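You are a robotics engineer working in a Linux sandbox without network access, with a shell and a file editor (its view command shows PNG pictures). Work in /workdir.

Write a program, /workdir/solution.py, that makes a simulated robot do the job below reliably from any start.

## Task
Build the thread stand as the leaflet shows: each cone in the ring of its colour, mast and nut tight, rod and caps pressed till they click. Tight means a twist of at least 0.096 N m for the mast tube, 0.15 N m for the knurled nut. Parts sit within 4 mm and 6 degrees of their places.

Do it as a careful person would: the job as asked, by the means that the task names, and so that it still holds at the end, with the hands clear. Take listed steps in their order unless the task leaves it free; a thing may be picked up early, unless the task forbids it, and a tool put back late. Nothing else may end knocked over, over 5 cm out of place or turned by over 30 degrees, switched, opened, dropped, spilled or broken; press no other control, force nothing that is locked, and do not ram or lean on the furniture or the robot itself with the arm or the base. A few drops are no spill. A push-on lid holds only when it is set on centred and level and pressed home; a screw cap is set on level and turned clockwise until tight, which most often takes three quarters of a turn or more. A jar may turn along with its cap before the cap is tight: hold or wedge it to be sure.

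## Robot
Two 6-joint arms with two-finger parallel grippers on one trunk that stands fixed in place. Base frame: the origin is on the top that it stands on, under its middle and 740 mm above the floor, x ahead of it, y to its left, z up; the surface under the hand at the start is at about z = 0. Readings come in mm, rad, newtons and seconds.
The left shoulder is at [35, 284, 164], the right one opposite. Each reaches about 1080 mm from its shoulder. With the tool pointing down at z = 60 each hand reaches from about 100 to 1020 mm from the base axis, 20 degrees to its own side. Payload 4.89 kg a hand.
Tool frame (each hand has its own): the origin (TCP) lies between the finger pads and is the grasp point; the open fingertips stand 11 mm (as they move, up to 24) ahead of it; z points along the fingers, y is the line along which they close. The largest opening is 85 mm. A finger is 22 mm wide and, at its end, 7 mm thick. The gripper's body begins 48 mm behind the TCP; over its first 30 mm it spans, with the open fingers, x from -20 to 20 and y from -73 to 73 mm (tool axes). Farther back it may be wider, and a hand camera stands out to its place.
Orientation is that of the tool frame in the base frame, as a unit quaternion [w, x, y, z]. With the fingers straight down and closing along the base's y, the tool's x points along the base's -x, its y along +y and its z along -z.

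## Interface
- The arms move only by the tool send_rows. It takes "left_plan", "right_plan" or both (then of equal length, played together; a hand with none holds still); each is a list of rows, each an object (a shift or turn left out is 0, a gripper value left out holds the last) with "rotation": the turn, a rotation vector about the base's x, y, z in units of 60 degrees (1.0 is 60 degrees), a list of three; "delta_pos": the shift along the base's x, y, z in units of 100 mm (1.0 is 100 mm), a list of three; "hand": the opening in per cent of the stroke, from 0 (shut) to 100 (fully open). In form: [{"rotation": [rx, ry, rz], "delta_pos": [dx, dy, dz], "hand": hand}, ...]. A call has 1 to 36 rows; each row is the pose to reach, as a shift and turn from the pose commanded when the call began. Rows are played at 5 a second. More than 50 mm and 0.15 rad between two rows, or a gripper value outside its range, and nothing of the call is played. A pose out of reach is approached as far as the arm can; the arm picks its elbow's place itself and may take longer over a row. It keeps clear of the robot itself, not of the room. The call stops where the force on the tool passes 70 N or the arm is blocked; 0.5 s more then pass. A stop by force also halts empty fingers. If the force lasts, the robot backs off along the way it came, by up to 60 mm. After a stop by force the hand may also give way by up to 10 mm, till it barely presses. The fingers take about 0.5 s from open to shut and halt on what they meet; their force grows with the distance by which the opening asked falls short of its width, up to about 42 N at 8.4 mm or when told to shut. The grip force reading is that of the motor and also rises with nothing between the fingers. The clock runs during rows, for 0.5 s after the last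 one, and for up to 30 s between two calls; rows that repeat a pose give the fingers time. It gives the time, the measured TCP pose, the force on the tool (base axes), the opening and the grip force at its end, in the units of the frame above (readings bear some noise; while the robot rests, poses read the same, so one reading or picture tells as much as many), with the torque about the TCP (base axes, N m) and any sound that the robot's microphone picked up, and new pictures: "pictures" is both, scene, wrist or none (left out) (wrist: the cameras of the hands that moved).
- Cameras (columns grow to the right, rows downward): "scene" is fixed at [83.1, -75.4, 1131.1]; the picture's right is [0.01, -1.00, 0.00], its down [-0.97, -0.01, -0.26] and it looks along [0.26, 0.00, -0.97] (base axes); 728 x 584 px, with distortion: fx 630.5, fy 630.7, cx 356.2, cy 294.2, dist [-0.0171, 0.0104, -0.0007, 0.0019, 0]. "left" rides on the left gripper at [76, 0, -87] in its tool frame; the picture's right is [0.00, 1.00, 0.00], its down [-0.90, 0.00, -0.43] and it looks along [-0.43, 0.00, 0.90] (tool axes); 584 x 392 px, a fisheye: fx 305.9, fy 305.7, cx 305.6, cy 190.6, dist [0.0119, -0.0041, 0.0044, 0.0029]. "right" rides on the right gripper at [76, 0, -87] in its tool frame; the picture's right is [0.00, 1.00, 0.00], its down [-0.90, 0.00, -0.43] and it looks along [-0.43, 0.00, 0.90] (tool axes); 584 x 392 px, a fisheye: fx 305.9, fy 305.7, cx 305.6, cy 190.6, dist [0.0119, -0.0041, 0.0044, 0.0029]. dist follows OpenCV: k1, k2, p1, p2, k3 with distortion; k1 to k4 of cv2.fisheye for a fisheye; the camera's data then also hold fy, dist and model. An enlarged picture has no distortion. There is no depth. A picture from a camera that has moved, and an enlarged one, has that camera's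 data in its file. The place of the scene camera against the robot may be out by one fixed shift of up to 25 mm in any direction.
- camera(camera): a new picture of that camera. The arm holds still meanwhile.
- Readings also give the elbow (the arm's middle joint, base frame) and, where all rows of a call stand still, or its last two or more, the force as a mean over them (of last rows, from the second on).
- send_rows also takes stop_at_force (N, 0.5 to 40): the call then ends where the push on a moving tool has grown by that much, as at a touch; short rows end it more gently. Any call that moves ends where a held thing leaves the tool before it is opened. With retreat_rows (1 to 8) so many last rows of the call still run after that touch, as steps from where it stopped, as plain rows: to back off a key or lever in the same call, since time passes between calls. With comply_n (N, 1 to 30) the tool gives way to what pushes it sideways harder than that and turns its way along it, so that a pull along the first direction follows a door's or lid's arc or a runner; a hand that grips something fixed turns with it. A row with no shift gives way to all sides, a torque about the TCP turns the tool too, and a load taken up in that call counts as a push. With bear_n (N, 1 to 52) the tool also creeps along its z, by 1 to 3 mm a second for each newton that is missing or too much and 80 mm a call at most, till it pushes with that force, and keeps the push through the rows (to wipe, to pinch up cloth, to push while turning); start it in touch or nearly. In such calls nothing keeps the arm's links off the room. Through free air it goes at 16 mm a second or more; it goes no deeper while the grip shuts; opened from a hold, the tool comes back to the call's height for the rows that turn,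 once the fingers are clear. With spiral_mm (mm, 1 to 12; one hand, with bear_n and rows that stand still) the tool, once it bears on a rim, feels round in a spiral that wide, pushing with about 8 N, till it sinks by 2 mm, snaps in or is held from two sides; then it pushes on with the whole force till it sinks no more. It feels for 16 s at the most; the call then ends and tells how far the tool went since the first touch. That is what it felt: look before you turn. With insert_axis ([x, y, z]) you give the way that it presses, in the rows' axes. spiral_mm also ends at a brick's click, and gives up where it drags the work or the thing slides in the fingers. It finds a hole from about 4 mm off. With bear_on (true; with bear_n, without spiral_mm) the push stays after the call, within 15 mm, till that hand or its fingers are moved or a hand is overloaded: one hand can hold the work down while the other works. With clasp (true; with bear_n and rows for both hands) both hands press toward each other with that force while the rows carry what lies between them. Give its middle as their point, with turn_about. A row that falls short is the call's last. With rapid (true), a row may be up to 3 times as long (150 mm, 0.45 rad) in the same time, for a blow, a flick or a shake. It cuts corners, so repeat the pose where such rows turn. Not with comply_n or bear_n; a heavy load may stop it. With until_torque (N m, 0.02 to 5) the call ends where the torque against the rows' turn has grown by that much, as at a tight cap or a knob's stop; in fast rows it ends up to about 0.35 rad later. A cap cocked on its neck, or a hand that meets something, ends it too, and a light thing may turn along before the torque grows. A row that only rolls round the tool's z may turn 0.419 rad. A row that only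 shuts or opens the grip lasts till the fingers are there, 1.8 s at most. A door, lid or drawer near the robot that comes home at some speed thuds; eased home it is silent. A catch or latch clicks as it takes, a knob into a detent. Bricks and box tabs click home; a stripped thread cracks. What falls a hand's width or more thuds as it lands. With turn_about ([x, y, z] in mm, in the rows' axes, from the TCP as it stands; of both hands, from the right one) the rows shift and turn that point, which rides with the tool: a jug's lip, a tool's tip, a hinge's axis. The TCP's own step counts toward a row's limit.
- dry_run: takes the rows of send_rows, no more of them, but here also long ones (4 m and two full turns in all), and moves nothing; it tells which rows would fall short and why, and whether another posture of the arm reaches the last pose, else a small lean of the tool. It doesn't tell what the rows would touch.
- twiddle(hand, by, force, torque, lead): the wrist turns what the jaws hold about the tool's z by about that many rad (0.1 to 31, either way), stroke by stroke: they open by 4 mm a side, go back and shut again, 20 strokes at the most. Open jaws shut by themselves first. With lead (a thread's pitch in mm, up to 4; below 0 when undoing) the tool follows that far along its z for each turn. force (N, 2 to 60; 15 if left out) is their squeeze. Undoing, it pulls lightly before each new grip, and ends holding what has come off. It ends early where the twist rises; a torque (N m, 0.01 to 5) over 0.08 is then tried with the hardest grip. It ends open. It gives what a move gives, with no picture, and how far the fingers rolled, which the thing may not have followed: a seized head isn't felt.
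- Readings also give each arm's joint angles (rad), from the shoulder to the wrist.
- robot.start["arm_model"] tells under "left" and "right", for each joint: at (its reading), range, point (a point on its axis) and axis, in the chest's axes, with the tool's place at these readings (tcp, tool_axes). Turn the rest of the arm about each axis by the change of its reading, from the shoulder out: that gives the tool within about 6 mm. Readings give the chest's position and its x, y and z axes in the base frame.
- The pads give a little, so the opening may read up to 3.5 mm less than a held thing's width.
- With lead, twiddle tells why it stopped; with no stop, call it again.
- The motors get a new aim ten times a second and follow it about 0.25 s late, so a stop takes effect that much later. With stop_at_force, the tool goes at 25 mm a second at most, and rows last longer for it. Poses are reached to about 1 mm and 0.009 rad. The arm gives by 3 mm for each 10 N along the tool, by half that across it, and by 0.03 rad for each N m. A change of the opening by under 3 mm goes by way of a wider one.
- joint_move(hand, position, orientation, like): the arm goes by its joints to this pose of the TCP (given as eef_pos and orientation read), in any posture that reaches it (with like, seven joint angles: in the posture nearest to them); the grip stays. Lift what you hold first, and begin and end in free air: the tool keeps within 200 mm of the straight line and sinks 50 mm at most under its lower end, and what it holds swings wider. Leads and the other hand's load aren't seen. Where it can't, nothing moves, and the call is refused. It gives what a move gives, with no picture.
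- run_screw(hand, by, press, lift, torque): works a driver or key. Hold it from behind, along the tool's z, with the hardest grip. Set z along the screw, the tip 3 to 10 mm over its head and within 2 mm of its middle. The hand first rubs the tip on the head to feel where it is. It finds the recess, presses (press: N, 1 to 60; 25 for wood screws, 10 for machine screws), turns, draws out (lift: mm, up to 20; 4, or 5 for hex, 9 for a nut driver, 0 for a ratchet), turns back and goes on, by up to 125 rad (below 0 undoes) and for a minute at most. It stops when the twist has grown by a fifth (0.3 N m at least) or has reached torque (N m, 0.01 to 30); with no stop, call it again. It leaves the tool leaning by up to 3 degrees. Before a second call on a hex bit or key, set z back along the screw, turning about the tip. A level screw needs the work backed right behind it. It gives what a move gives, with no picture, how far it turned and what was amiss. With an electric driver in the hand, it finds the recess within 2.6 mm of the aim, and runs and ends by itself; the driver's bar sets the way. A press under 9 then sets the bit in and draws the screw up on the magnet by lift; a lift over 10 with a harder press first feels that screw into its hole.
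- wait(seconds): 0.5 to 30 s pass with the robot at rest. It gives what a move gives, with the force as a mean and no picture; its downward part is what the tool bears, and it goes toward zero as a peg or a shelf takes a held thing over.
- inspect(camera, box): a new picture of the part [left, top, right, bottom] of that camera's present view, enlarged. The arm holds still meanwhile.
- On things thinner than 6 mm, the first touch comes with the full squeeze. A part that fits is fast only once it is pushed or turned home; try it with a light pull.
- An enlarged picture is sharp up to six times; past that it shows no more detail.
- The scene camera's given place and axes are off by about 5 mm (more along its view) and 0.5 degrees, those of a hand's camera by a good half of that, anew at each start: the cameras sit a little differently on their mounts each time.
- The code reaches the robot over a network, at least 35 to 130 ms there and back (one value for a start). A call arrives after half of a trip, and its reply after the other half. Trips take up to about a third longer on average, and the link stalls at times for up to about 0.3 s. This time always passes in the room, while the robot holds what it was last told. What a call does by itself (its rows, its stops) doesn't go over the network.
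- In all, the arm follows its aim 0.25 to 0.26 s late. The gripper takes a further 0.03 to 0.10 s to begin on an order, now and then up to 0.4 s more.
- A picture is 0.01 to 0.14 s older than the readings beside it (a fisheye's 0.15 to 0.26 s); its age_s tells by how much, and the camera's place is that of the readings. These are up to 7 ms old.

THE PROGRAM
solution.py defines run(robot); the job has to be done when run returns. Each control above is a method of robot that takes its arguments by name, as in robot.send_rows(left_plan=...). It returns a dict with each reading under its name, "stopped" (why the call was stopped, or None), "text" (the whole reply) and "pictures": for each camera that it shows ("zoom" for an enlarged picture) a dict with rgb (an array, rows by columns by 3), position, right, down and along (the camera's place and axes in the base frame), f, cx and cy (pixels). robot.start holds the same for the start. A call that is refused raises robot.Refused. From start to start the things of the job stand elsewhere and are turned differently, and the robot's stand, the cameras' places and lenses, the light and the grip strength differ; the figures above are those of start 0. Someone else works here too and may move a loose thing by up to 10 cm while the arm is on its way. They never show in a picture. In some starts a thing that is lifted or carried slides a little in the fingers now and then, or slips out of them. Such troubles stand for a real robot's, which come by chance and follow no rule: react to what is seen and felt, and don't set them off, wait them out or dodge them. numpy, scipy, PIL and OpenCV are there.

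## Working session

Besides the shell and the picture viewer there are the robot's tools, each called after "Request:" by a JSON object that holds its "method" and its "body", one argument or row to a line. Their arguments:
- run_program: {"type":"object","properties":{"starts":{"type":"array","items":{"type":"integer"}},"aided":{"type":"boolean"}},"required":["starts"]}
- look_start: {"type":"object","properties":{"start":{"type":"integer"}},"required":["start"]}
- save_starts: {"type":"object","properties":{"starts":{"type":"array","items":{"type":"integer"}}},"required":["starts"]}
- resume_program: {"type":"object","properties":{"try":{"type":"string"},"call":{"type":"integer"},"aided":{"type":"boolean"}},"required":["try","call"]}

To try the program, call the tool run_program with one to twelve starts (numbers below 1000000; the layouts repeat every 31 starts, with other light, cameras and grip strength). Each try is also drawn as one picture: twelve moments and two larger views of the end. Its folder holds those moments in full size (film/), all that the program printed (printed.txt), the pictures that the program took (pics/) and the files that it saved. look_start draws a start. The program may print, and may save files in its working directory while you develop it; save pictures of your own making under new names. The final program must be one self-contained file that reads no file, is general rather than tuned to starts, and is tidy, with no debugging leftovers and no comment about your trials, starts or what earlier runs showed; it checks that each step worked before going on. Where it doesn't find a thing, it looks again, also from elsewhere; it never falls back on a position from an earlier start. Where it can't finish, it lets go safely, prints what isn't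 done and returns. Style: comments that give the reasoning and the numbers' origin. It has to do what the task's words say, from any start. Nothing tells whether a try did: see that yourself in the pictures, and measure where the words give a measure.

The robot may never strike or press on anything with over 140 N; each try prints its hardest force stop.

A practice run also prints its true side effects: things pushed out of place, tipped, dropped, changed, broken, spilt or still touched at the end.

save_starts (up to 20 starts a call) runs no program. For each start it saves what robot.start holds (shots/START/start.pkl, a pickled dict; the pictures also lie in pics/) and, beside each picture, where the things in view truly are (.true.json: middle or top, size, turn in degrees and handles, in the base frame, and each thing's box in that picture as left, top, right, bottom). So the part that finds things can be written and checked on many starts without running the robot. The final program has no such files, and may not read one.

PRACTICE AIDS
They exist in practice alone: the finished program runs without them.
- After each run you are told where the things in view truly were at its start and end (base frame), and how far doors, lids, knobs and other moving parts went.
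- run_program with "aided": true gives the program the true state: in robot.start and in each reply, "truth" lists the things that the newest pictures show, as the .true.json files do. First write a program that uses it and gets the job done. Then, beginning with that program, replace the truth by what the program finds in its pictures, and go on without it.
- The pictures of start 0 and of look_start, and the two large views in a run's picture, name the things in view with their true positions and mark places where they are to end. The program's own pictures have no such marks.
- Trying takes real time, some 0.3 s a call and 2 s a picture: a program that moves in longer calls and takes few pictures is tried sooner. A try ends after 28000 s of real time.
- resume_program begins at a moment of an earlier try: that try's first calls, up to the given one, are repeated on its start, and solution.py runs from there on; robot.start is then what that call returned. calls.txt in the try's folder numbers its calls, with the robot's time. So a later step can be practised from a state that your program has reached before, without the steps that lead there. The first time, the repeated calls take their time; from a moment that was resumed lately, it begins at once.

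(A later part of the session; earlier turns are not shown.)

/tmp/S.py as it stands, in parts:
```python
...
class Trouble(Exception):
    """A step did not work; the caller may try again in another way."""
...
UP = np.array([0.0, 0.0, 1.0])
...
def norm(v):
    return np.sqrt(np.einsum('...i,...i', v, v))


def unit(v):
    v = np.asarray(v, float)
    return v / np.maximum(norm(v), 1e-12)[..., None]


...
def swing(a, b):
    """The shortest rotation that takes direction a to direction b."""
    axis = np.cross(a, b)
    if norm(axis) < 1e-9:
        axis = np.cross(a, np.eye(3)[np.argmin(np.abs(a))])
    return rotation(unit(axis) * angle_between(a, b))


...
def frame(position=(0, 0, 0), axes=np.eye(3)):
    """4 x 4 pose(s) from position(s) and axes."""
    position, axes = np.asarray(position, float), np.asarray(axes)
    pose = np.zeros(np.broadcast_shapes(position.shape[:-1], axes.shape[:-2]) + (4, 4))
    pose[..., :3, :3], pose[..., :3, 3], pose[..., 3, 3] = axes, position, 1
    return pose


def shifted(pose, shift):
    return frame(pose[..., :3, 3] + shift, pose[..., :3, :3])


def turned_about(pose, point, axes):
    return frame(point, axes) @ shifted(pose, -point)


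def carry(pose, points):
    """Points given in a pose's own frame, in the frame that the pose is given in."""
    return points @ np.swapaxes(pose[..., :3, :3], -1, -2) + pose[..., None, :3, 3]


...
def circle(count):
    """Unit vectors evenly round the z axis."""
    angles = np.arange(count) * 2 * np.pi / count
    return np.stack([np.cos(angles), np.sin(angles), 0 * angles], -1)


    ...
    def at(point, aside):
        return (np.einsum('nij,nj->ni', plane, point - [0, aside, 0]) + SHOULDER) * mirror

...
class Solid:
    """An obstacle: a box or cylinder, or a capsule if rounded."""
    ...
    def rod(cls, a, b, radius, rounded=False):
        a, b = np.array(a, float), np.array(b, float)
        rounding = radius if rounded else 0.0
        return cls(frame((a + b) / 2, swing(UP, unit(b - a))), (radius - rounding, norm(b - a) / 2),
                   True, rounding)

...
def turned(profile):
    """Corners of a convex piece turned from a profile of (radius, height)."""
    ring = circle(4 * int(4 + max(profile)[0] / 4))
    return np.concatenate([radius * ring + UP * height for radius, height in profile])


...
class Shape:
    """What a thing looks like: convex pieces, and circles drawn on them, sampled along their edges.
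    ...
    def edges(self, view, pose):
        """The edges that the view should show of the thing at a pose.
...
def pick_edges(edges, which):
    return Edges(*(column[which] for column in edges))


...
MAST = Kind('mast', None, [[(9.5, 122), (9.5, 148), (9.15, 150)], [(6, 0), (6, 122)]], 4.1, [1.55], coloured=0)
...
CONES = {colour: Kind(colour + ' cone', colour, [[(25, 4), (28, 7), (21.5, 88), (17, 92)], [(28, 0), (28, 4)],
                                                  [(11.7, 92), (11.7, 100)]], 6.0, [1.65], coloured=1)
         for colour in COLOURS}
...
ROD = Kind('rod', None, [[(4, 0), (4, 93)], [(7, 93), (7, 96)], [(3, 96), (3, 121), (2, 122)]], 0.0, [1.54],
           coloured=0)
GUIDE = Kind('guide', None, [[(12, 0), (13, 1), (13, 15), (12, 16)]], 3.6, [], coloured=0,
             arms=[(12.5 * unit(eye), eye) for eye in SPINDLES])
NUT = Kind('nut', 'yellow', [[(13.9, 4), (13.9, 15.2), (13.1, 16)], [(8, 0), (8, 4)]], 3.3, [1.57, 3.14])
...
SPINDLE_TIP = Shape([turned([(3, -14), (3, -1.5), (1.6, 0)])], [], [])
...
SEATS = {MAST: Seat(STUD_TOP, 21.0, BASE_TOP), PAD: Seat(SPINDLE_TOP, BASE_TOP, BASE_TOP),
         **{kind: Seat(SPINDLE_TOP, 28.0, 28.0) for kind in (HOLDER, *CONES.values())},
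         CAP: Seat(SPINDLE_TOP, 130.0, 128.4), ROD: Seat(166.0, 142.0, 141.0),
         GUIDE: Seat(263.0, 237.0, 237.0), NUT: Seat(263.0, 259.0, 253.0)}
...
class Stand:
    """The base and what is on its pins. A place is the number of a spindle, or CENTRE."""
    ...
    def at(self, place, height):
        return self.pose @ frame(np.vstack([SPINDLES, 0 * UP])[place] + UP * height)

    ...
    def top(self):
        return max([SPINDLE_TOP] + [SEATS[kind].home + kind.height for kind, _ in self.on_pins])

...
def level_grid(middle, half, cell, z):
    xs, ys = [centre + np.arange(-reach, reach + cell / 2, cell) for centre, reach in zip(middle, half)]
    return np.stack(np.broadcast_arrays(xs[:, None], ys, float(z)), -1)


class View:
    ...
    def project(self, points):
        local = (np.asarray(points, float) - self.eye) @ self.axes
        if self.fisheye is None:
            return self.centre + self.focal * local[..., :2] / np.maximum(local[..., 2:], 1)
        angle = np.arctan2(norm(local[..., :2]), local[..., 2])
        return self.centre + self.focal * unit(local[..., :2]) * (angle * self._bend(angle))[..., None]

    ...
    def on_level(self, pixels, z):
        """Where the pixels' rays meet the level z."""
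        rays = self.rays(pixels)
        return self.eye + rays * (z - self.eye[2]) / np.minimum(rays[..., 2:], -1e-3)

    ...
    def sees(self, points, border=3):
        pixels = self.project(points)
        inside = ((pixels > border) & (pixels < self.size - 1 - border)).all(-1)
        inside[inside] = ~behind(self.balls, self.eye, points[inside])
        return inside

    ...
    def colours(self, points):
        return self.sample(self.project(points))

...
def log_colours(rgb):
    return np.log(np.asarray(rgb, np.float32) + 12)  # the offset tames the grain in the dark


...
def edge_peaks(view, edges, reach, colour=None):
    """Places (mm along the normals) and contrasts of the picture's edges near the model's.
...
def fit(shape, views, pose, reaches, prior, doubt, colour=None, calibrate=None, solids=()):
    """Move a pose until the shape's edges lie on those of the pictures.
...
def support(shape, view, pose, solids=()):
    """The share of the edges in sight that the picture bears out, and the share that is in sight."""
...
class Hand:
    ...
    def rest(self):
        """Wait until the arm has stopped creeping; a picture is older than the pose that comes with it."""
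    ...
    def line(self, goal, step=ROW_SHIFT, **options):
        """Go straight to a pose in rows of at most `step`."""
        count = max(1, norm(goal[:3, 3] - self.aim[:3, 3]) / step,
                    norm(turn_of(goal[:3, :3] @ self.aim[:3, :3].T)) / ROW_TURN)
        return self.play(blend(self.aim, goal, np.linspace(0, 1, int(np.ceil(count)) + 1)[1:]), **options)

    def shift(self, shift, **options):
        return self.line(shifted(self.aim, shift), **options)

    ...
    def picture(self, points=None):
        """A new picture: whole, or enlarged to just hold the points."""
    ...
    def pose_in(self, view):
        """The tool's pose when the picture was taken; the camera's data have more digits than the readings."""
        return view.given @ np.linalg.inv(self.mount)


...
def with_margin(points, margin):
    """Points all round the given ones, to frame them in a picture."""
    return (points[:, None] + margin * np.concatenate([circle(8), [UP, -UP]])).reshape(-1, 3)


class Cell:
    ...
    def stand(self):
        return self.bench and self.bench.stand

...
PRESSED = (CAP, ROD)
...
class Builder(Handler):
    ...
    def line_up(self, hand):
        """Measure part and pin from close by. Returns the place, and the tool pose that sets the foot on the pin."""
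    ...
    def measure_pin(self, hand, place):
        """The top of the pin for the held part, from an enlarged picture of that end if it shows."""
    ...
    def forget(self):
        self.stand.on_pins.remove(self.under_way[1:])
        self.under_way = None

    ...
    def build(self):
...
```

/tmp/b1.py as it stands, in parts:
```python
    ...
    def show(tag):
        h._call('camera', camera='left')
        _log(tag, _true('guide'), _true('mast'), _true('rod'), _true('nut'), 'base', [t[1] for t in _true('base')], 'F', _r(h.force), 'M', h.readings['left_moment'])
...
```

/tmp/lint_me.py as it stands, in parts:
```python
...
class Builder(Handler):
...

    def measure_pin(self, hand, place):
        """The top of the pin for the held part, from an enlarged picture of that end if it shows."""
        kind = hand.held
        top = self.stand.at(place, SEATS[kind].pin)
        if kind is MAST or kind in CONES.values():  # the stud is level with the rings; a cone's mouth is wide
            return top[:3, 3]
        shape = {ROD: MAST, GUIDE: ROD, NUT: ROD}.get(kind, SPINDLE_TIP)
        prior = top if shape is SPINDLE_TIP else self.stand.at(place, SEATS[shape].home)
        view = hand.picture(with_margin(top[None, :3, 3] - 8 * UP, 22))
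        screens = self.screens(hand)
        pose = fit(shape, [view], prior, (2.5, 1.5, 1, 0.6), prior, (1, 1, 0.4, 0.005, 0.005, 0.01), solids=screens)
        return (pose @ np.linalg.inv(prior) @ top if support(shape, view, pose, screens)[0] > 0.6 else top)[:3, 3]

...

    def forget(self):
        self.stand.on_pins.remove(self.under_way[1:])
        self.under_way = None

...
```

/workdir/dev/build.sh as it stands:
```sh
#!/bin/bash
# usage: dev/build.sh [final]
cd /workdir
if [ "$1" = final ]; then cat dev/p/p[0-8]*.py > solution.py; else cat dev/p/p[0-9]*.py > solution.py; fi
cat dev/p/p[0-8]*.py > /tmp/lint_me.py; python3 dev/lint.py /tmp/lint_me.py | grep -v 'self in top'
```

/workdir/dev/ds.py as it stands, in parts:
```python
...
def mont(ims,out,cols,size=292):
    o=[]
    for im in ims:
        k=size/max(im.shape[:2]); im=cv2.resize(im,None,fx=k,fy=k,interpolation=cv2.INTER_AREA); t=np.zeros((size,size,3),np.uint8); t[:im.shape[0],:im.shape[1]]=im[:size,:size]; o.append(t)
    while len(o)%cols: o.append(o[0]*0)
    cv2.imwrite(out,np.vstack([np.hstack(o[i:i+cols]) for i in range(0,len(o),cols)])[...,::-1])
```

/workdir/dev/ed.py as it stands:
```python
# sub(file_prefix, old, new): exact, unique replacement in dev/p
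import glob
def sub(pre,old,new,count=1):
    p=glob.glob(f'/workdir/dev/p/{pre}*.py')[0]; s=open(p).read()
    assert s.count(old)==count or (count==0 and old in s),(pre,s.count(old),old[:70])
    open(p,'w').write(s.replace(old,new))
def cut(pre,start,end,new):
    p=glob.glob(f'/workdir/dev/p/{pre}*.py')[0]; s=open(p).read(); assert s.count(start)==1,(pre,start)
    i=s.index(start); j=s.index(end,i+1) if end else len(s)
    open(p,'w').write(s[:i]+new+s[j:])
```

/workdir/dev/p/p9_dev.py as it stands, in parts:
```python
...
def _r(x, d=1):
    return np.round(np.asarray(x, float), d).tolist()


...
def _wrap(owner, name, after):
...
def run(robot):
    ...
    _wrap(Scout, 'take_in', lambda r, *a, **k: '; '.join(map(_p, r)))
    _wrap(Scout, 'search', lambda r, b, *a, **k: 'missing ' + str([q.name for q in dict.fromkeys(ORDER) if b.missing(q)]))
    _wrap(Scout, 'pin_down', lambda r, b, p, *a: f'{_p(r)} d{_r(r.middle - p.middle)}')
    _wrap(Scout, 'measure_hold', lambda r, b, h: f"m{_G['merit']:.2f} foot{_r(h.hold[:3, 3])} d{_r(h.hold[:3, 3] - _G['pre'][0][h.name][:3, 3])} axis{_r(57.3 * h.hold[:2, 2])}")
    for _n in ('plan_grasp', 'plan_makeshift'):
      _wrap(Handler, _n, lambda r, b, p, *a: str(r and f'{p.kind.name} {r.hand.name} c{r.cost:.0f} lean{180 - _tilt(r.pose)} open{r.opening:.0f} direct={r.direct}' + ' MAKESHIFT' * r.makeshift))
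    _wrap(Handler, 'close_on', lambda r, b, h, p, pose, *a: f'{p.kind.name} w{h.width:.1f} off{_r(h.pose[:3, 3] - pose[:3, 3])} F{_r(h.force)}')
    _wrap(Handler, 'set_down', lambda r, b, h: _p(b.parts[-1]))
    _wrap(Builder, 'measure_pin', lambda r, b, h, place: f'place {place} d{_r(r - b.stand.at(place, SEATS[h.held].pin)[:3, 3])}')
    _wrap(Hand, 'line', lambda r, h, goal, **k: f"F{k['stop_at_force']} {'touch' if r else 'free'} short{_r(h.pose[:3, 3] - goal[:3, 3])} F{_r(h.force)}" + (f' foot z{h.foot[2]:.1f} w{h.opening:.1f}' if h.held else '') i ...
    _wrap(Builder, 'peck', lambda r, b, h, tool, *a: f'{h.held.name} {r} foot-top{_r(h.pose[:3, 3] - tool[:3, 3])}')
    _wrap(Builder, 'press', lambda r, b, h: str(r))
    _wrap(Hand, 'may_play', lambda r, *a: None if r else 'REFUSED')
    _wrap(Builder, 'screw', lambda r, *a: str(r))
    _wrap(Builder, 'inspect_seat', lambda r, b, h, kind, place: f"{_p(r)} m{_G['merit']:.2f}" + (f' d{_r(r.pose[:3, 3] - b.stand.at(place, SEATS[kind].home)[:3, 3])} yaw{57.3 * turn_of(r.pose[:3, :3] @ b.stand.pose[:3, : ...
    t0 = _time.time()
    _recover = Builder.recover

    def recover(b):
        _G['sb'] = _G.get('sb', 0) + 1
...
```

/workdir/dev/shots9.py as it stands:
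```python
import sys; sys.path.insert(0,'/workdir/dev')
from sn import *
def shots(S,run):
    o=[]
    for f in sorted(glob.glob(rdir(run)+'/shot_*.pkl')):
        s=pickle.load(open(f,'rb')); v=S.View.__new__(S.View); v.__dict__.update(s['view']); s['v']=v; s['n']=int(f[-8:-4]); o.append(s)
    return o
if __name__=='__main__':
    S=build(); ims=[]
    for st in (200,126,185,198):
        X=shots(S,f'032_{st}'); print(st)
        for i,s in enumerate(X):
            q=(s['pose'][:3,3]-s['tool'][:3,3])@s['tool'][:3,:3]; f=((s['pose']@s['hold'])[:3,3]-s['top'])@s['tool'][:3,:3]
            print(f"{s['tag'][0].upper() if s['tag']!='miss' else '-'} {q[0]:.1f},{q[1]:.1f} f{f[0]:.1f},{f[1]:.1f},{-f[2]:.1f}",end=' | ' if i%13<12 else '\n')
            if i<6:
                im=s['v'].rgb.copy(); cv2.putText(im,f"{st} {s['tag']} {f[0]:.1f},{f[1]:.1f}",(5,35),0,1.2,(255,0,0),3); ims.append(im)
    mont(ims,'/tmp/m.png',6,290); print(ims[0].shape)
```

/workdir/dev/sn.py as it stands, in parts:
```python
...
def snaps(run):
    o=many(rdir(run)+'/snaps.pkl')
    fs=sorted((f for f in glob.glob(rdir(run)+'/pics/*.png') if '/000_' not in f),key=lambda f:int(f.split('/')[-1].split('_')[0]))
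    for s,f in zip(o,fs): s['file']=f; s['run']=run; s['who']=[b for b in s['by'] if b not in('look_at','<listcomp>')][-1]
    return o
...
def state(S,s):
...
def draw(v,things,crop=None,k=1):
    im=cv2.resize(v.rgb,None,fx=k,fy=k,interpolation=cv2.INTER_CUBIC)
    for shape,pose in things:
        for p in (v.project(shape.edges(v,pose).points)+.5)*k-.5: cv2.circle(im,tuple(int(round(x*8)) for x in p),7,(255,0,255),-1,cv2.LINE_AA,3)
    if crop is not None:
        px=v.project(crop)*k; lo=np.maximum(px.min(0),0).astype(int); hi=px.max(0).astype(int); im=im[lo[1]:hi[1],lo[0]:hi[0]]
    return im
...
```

View /tmp/m.png

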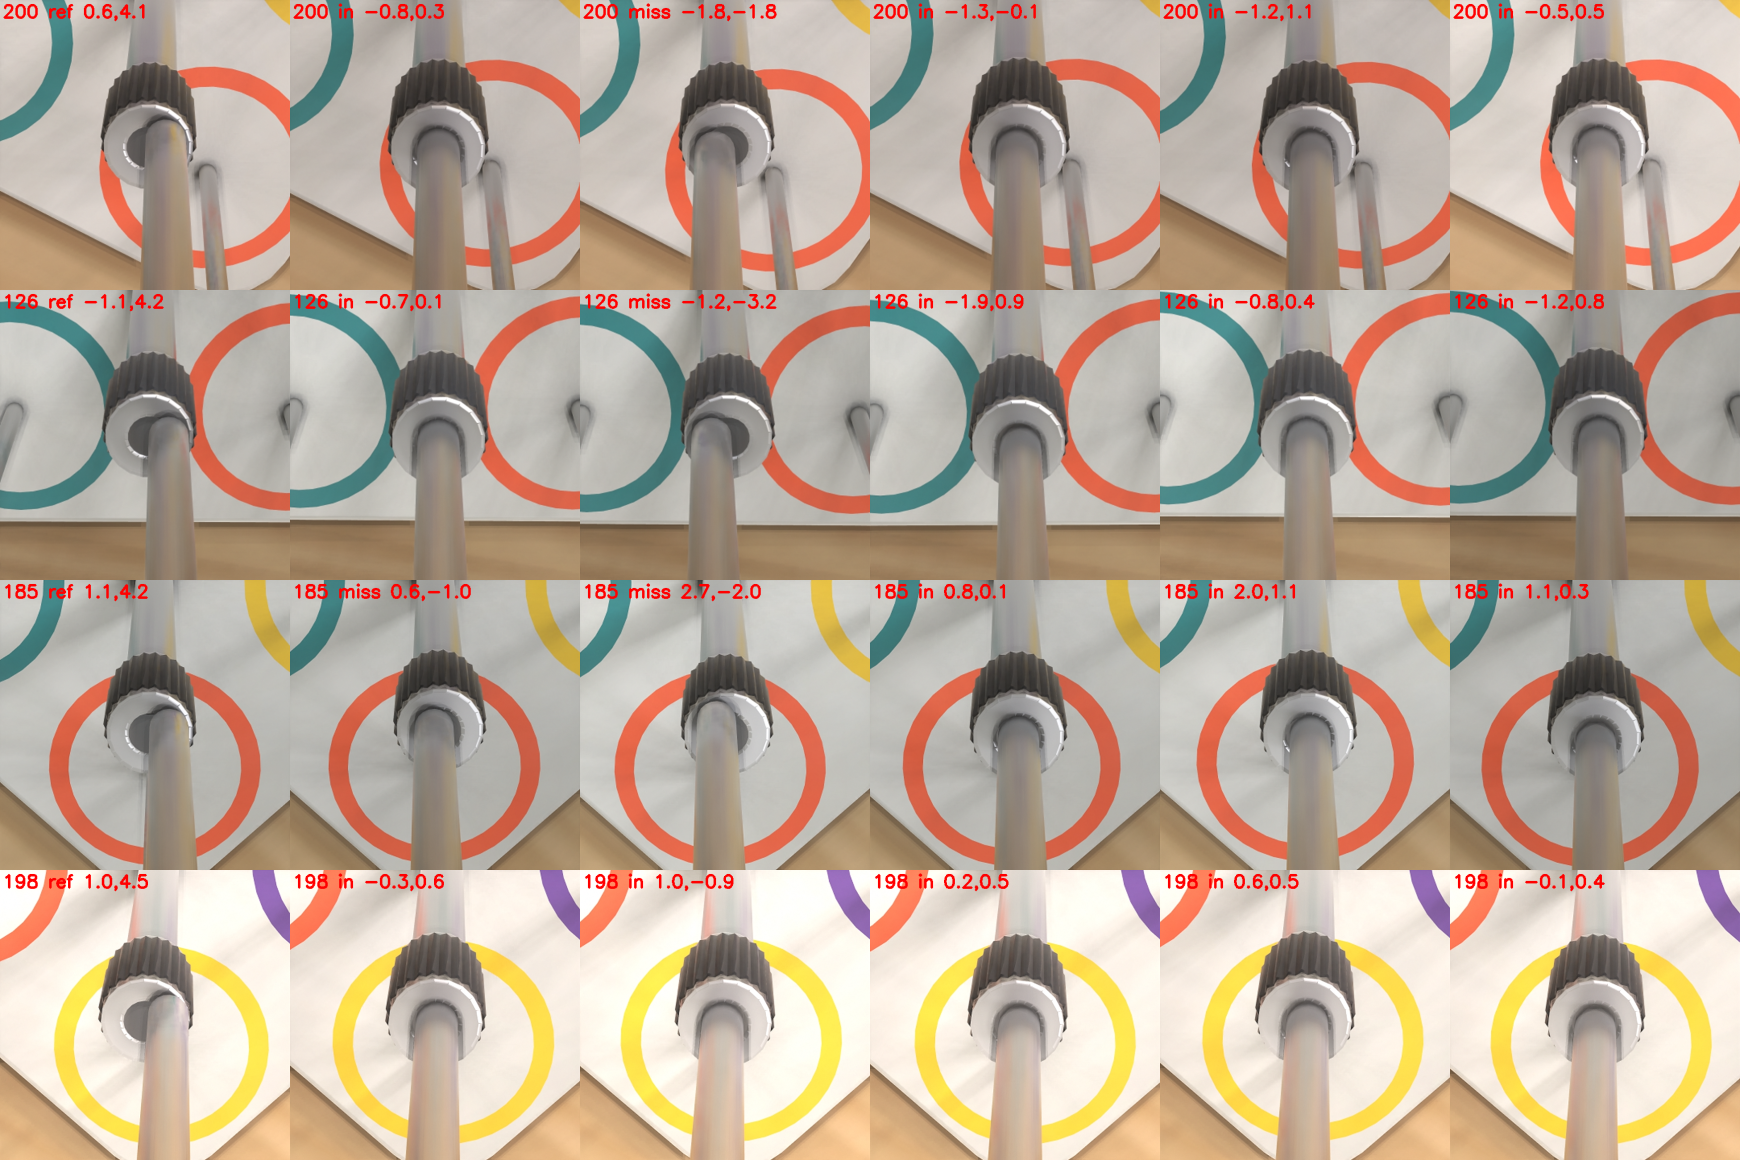

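```bash
cd /workdir; export OMP_NUM_THREADS=1 OPENBLAS_NUM_THREADS=1; cat > dev/shots9b.py <<'E'
from shots9 import *
S=build(); UP=S.UP
FOOT=S.Shape([S.turned([(4,0),(4,30)])],[],[])
def measure(s):
    v=s['v']; rod=s['pose']@s['hold']; top=s['top']
    mast=S.shifted(S.frame(top),-150*UP)
    # slide the rod along the line of sight until its foot is level with the mast's top
    foot=rod[:3,3]; rod=S.shifted(rod,v.on_level(v.project(foot),top[2])-foot)
    scr=[S.Solid.rod(rod[:3,3]+UP,rod[:3,3]+60*UP,6)]
    m=S.fit(S.MAST,[v],mast,(2.5,1.5,1,.6),mast,(1.5,1.5,.01,.002,.002,.01),solids=scr)
    out=[]
    for dx in (0,-2,2,-4,4):
        r0=S.shifted(rod,dx*s['pose'][:3,0])
        r=S.fit(S.ROD,[v],r0,(2,1.5,1,.6),r0,(2,2,.01,.005,.005,.01))
        e=S.ROD.edges(v,r); e=S.pick_edges(e,(e.points[:,2]<r[2,3]+.3)&(np.abs(e.normals@s['pose'][:3,0])>.5))
        pl,c=S.edge_peaks(v,e,.8); out.append(((np.minimum(c/.15,1)*(np.abs(pl)<.3)).max(1).mean(),r))
    q,r=max(out,key=lambda o:o[0])
    return m,r,q,S.support(S.MAST,v,m,scr)[0],[round(float((o[1][:3,3]-m[:3,3])@s['pose'][:3,0]-150*s['pose'][2,0]),1) for o in out],[round(float(o[0]),2) for o in out]
ims=[]; import json; pts=[]
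for st in (200,126,185,198):
    for i,s in enumerate(shots(S,f'032_{st}')):
        if s['tag']=='in': continue
        m,r,q,ms,xs,qs=measure(s); d=(r[:3,3]-S.carry(m,150*UP)[0])@s['tool'][:3,:3]; f=((s['pose']@s['hold'])[:3,3]-s['top'])@s['tool'][:3,:3]
        print(st,i,s['tag'],d[:2].round(1),'hole at',(f-d)[:2].round(1),'m%.2f q%.2f'%(ms,q),xs)
        im=draw(s['v'],[(S.MAST,m),(S.ROD,r)],S.with_margin(s['top'][None],11)); cv2.putText(im,f"{st}.{i} {d[0]:.1f},{d[1]:.1f}",(5,20),0,.6,(255,0,0),2); ims.append(im)
mont(ims,'/tmp/m.png',9,215)
E
python3 dev/shots9b.py
```

```text
200 0 ref [2.  3.5] hole at [-1.5  0.6] m0.90 q1.00 [2.0, 2.0, 3.9, 0.9, 5.8]
200 2 miss [-0.6 -2.3] hole at [-1.3  0.5] m0.84 q1.00 [-0.6, -0.6, 1.0, -2.7, 5.9]
200 8 miss [-0.9  0.7] hole at [0.7 0.5] m0.88 q1.00 [0.7, -0.9, 4.7, -0.9, 6.1]
200 9 miss [-2.6 -1.2] hole at [0.7 0.3] m0.87 q0.98 [0.2, -2.7, 0.4, -2.7, 6.0]
200 12 miss [-2.5 -0.3] hole at [-0.5  0.5] m0.87 q1.00 [-2.5, -2.5, 0.6, -2.5, 0.6]
200 13 ref [2.2 4.3] hole at [-1.6  0.5] m0.87 q1.00 [2.1, 2.1, 3.9, 0.0, 5.5]
200 14 miss [ 5.5 -0.8] hole at [-3.6  0.3] m0.85 q1.00 [3.7, 3.7, 5.5, 1.6, 7.1]
200 15 miss [ 1.1 -1.2] hole at [-1.7  0.7] m0.83 q1.00 [1.0, 1.0, 2.6, -0.9, 6.4]
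200 17 miss [-0.4 -2.7] hole at [-1.4  0.6] m0.85 q1.00 [-0.5, -0.5, 1.1, -0.5, 5.7]
200 20 miss [ 1.1 -1.2] hole at [-1.2  0.3] m0.84 q1.00 [1.1, 1.1, 2.7, 1.1, 6.4]
200 22 miss [ 1.9 -0.9] hole at [-1.2  0.6] m0.86 q1.00 [1.9, 1.9, 3.5, 1.9, 6.4]
200 23 miss [ 1.  -1.5] hole at [-1.6  0.5] m0.85 q1.00 [1.0, 0.9, 2.5, 0.9, 6.2]
126 0 ref [0.4 3.9] hole at [-1.5  0.3] m0.89 q1.00 [0.4, 0.4, 2.0, -1.2, 3.8]
126 2 miss [ 0.4 -3.4] hole at [-1.5  0.2] m0.88 q1.00 [0.4, 0.4, 2.0, -1.6, 5.1]
126 7 miss [ 1.9 -1.1] hole at [-0.8  0.4] m0.91 q1.00 [3.5, 1.9, 4.6, 1.9, 5.9]
126 10 miss [ 0.4 -0.3] hole at [-0.6  0.2] m0.90 q1.00 [1.9, 0.3, 1.9, 0.3, 5.7]
126 12 miss [-1.6  1.5] hole at [0.4 0.1] m0.91 q1.00 [0.0, -1.6, 0.5, -1.6, 5.4]
126 13 ref [0.8 4.2] hole at [-1.   0.3] m0.89 q1.00 [0.8, 0.7, 2.5, -1.7, 4.2]
126 14 miss [ 2.3 -1.7] hole at [-0.9  0.2] m0.90 q1.00 [2.3, 2.2, 4.3, -0.5, 6.0]
126 17 miss [-3.1 -2.3] hole at [-0.2  0.4] m0.89 q1.00 [-3.1, -3.1, -0.1, -3.2, 0.6]
126 18 miss [-1.8  1.3] hole at [0. 0.] m0.92 q1.00 [-1.8, -1.9, 0.2, -1.9, 5.4]
126 20 miss [-0.7 -1.8] hole at [-0.   0.2] m0.90 q1.00 [-0.7, -0.7, 1.0, -0.8, 5.4]
126 23 miss [ 0.8 -1.4] hole at [0.  0.1] m0.91 q1.00 [2.4, 0.7, 5.0, 0.7, 6.1]
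185 0 ref [1.6 4. ] hole at [-0.5  0.2] m0.78 q0.97 [1.7, 1.7, 3.5, -0.6, 5.3]
185 1 miss [ 1.2 -1.2] hole at [-0.6  0.1] m0.83 q1.00 [1.2, 1.2, 2.9, -1.0, 6.7]
185 2 miss [ 3.7 -2.2] hole at [-1.   0.2] m0.84 q0.88 [3.7, 3.7, 4.2, 3.1, 5.9]
185 6 miss [-1.9  0.9] hole at [1.8 0.1] m0.81 q0.98 [1.5, -1.8, 1.5, -1.8, 6.3]
185 13 ref [3.1 5.2] hole at [-2.  -0.2] m0.77 q1.00 [1.7, 1.7, 3.1, -0.5, 4.8]
185 14 miss [5.3 1. ] hole at [-0.8 -0.1] m0.81 q1.00 [5.3, 5.3, 6.5, 2.0, 9.4]
185 15 miss [ 6.5 -0.6] hole at [-4.8 -0. ] m0.83 q0.85 [2.6, 2.6, 4.3, -0.2, 6.5]
185 16 miss [2.3 1.6] hole at [-0.9 -0.2] m0.80 q0.87 [2.4, 2.4, 4.0, -0.8, 6.2]
185 17 miss [ 2.2 -2.2] hole at [-0.8 -0.2] m0.84 q0.95 [2.3, 2.3, 2.9, 0.1, 6.3]
185 18 miss [2.4 2. ] hole at [-1.1 -0.1] m0.82 q0.87 [2.4, 2.4, 4.1, -0.7, 5.4]
185 19 miss [2.3 2.2] hole at [-1.1 -0.5] m0.83 q0.87 [2.4, 2.3, 4.1, -1.1, 5.3]
185 20 miss [ 6.5 -1. ] hole at [-3.1 -0.1] m0.83 q0.98 [4.7, 3.7, 6.4, 2.1, 6.5]
185 21 miss [1.9 0.4] hole at [-1.2 -0.3] m0.83 q0.87 [2.0, 1.9, 3.6, -1.1, 5.9]
185 22 miss [ 5.3 -0.4] hole at [-1.4 -0. ] m0.84 q0.85 [5.3, 2.8, 6.7, 2.0, 8.7]
185 23 miss [ 5.4 -1.2] hole at [-2.  -0.1] m0.85 q0.94 [5.5, 3.0, 5.5, 1.8, 7.1]
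185 24 miss [3.1 0.1] hole at [-2.2 -0.1] m0.82 q0.85 [3.1, 0.6, 3.2, -0.8, 5.8]
185 25 miss [6.5 0.4] hole at [-4.8 -0.3] m0.83 q0.93 [4.0, 1.1, 4.0, -0.0, 6.5]
198 0 ref [1.9 4.6] hole at [-0.9 -0. ] m0.81 q1.00 [1.8, 1.8, 3.4, 1.2, 5.2]
198 12 miss [-2.4  0.7] hole at [1.3 0.3] m0.85 q1.00 [0.2, -2.5, 0.5, -2.5, 4.7]
198 13 ref [1.8 5.4] hole at [-0.9 -0.1] m0.82 q1.00 [1.7, 1.7, 3.8, 1.7, 7.3]
198 14 miss [6.  0.6] hole at [-1.9 -0.2] m0.87 q0.93 [4.7, 4.5, 6.0, 1.8, 9.9]
198 15 miss [1.6 0.4] hole at [-0.9  0. ] m0.88 q0.97 [1.5, 1.4, 3.1, -0.5, 5.9]
198 21 miss [-2.2  0.8] hole at [2. 0.] m0.91 q1.00 [0.6, -2.4, 0.7, -2.4, 4.5]
```

View /tmp/m.png

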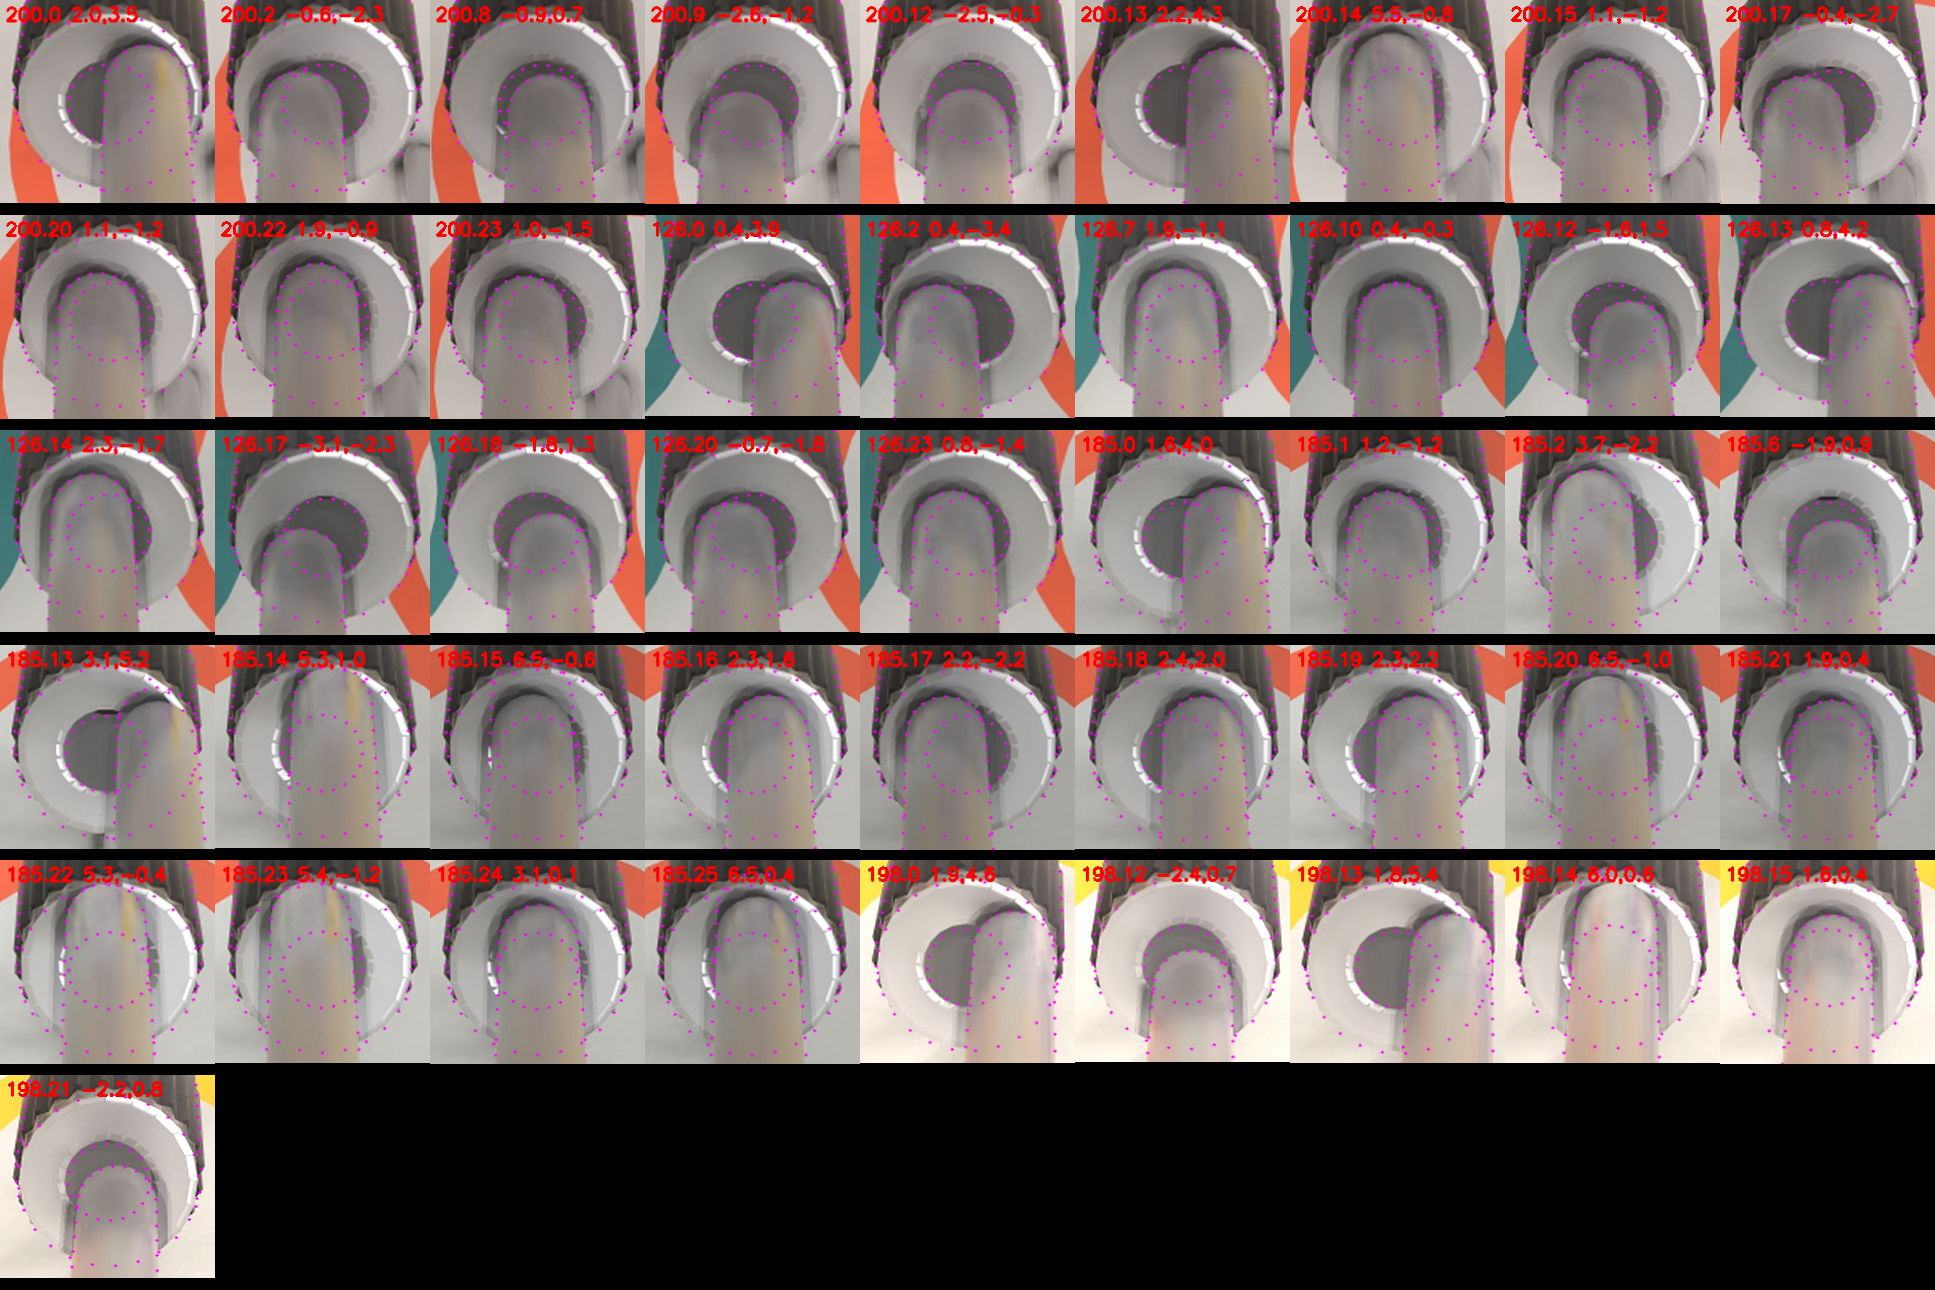

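```bash
cd /workdir; export OMP_NUM_THREADS=1 OPENBLAS_NUM_THREADS=1; cat > /tmp/e.py <<'E'
import sys; sys.path.insert(0,'/workdir/dev')
from ed import *
cut('p8','    def measure_pin(self, hand, place):','    def forget(self):','''    def measure_pin(self, hand, place, view=None):
        """The top of the pin for the held part, from an enlarged picture of that end if it shows."""
        kind = hand.held
        top = self.stand.at(place, SEATS[kind].pin)
        if kind is MAST or kind in CONES.values():  # the stud is level with the rings; a cone's mouth is wide
            return top[:3, 3]
        shape = {ROD: MAST, GUIDE: ROD, NUT: ROD}.get(kind, SPINDLE_TIP)
        prior = top if shape is SPINDLE_TIP else self.stand.at(place, SEATS[shape].home)
        view = view or hand.picture(with_margin(top[None, :3, 3] - 8 * UP, 22))
        screens = self.screens(hand)
        pose = fit(shape, [view], prior, (2.5, 1.5, 1, 0.6), prior, (1, 1, 0.4, 0.005, 0.005, 0.01), solids=screens)
        return (pose @ np.linalg.inv(prior) @ top if support(shape, view, pose, screens)[0] > 0.6 else top)[:3, 3]

    def sight_foot(self, hand):
        """Where the rod's foot stands on the mast, from the mouth's middle; None if it does not show.

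        The foot's near rim is known by the dark shadow that hugs it.
        """
        view = hand.picture(with_margin(hand.foot[None], 18))
        mouth = self.measure_pin(hand, Stand.CENTRE, view)
        rim = circle(40)[circle(40) @ (view.eye - mouth) > 0]
        places = level_grid(view.on_level(view.project(hand.foot), mouth[2])[:2], (5, 5), 0.2, mouth[2]).reshape(-1, 3)
        inside, outside = [log_colours(view.colours(places[:, None] + radius * rim)).mean(-1) for radius in (3.6, 4.4)]
        scores = np.clip((inside - outside) / 0.25, -1, 1).mean(1)
        foot = places[np.argmax(scores)]
        if scores.max() < 0.5 or not view.sees(foot + 5 * rim).all():
            return None
        tool = hand.pose_in(view)
        rod = tool @ hand.hold
        rod = turned_about(rod, tool[:3, 3], swing(rod[:3, 3] - tool[:3, 3], foot - tool[:3, 3]))
        hand.hold = np.linalg.inv(tool) @ frame(foot, rod[:3, :3])
        return foot - mouth

    def touch(self, hand, tool, offset):
        """Come down lightly at an offset from a pose; returns the offset at the end, and whether it touched."""
        seat = SEATS[hand.held]
        hand.line(shifted(tool, offset + 6 * UP), step=20)
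        hand.rest()
        touched = hand.line(shifted(tool, offset - min(seat.pin - seat.touch + 4, 12) * UP), step=3, stop_at_force=4)
        return hand.pose[:3, 3] - tool[:3, 3], touched

    def peck(self, hand, tool, tries):
        """Feel for the pin with light touches; a sideways rub would push or tip the loose base.

        The hole catches within about 1.1 mm. Each miss makes the places round it less likely.
        """
        kind, seat = hand.held, SEATS[hand.held]
        offsets = level_grid((0, 0), (4, 4), 0.25, 0).reshape(-1, 3)
        belief = (1 + (norm(offsets) / 1.5) ** 2) ** -2

        def catches(misses):
            return np.exp(-(norm(misses[..., :2]) / 1.1) ** 4)

        def misjudged(offset, guess):
            """The rod pivots a little in the fingers at each miss, so its foot is looked at each time."""
            seen = self.sight_foot(hand) if kind is ROD else None
            return guess if seen is None else offset - seen

        if kind in (MAST, ROD, NUT):
            # A touch beside the hole first tells the exact height. The camera sees the part obliquely,
            # so each mm that it has misjudged goes with a share of that along the tool's x.
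            offset, touched = self.touch(hand, tool, 4.5 * tool[:3, 1])
            if not touched:
                return False
            slant = UP + (0.2 if kind is ROD else 0.7) * tool[:3, 0] * [1, 1, 0]
            tool = shifted(tool, misjudged(offset, offset[2] * slant))
            hand.shift(5 * UP)
        for _ in range(tries):
            offset, _ = self.touch(hand, tool, offsets[np.argmax(catches(offsets[:, None] - offsets) @ belief)])
            if -offset[2] > min(5, (seat.pin - seat.touch) / 2):
                return True
            sideways = hand.force * [1, 1, 0]
            error = misjudged(offset, 0.0)
            tool, offset = shifted(tool, error), offset - error
            belief *= 1 - 0.85 * catches(offsets - offset)
            if norm(sideways) > 2.5:  # the pin's bevel has caught the hole's edge, and shows the way
                belief += 3 * belief.max() * catches(offsets - offset - 0.5 * unit(sideways))
            hand.shift(5 * UP)
        return False

    def feed(self, hand):
        """Get the held part started on its pin."""
        kind = hand.held
        for tries in (4, 10, 16):
            place, tool = self.line_up(hand)
            above = shifted(tool, UP * (hand.aim[2, 3] - tool[2, 3]))
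            hand.line(above, step=25)
            self.under_way, self.fast = (hand, kind, place), False
            if kind in PRESSED:
                self.sounds.clear()
            self.stand.on_pins.append((kind, place))
            if self.peck(hand, tool, tries):
                return
            hand.line(above, step=25)
            self.forget()
        raise Trouble(f'the {kind.name} does not go on its pin')

''')
sub('p9',"lambda r, b, h, place: f'place {place} d","lambda r, b, h, place, *a: f'place {place} d")
sub('p9',"    _wrap(Builder, 'press',","    _wrap(Builder, 'sight_foot', lambda r, b, h: f'{r if r is None else _r(r @ h.pose[:3, :3])} foot{_r(h.hold[:3, 3])}')\n    _wrap(Builder, 'press',")
E
python3 /tmp/e.py; dev/build.sh; cat > dev/shots9c.py <<'E'
from shots9 import *
S=build(); UP=S.UP; ims=[]
for st in (200,126,185,198):
    SN={s['n']:s for s in snaps(f'032_{st}')}; print(st,end=': ')
    for i,s in enumerate(shots(S,f'032_{st}')):
        if s['tag']=='in': continue
        b,h=state(S,SN[s['n']]); h.picture=lambda p:s['v']; b.stand.on_pins.append((S.ROD,4))
        am=np.argmax; sc=[]
        class NP:
            def __getattr__(self,k): return getattr(np,k)
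            def argmax(self,a,*r,**k):
                if len(a)==51*51: sc.append(a)
                return np.argmax(a,*r,**k)
        S.np=NP(); d=b.sight_foot(h); S.np=np
        A=sc[0].reshape(51,51); i0,j0=np.unravel_index(A.argmax(),A.shape); I,J=np.indices(A.shape); second=A[np.hypot(I-i0,J-j0)>6].max()
        print(None if d is None else (d@s['tool'][:3,:3])[:2].round(1),'%.2f/%.2f'%(A.max(),second),end=' | ')
        ims.append(draw(s['v'],[(S.ROD,h.pose_in(s['v'])@h.hold)],S.with_margin(s['top'][None],11)))
    print()
mont(ims,'/tmp/m.png',10,170)
E
python3 dev/shots9c.py
```

```text
long lines: []
200: [1.7 3.1] 0.99/0.62 | [-0.6 -2.3] 1.00/0.60 | [-1.4  0.5] 0.97/0.64 | [-2.8 -1.1] 0.98/0.64 | [-2.8 -0.2] 0.94/0.26 | [1.8 4.4] 0.72/0.62 | [ 3.1 -1.1] 0.93/0.70 | [ 0.6 -1.1] 1.00/0.63 | [-0.6 -2.6] 1.00/0.62 | [ 0.7 -1.2] 1.00/0.61 | [ 1.3 -0.9] 1.00/0.66 | [ 0.7 -1.7] 1.00/0.62 | 
126: [0.1 3.7] 0.99/0.59 | [ 0.2 -3.4] 1.00/0.61 | [ 1.6 -1.3] 1.00/0.59 | [ 0.  -0.1] 1.00/0.63 | [-1.8  1.3] 1.00/0.57 | [0.4 3.9] 0.86/0.59 | [ 1.9 -1.9] 1.00/0.59 | [-3.1 -2.3] 1.00/0.50 | [-2.1  1.2] 1.00/0.41 | [-0.7 -1.6] 1.00/0.57 | [ 0.8 -1.4] 1.00/0.64 | 
185: [1.1 3.7] 0.66/0.66 | [ 0.7 -1.2] 1.00/0.57 | [ 2.8 -2.1] 0.90/0.60 | [-2.5  0.5] 0.88/0.42 | [1. 5.] 0.76/0.65 | [5.5 2.3] 0.88/0.69 | [ 1.8 -0.8] 0.89/0.62 | [1.5 1.3] 0.80/0.64 | [ 1.5 -2.4] 0.99/0.64 | [1.6 1.9] 0.84/0.61 | [1.7 2. ] 0.85/0.63 | [ 3.9 -1. ] 0.81/0.68 | [1.2 0. ] 0.85/0.63 | [6.1 0.5] 0.78/0.72 | [ 4.9 -1.5] 0.82/0.77 | [ 2.2 -0.1] 0.81/0.53 | [3.  0.2] 0.83/0.58 | 
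198: [1.4 4.9] 0.82/0.62 | [-2.6  0.8] 0.95/0.48 | [1.5 5.2] 0.78/0.64 | [5.6 2.4] 0.84/0.79 | [1.4 0.4] 0.95/0.60 | [-2.2  0.9] 0.96/0.64 | 
```

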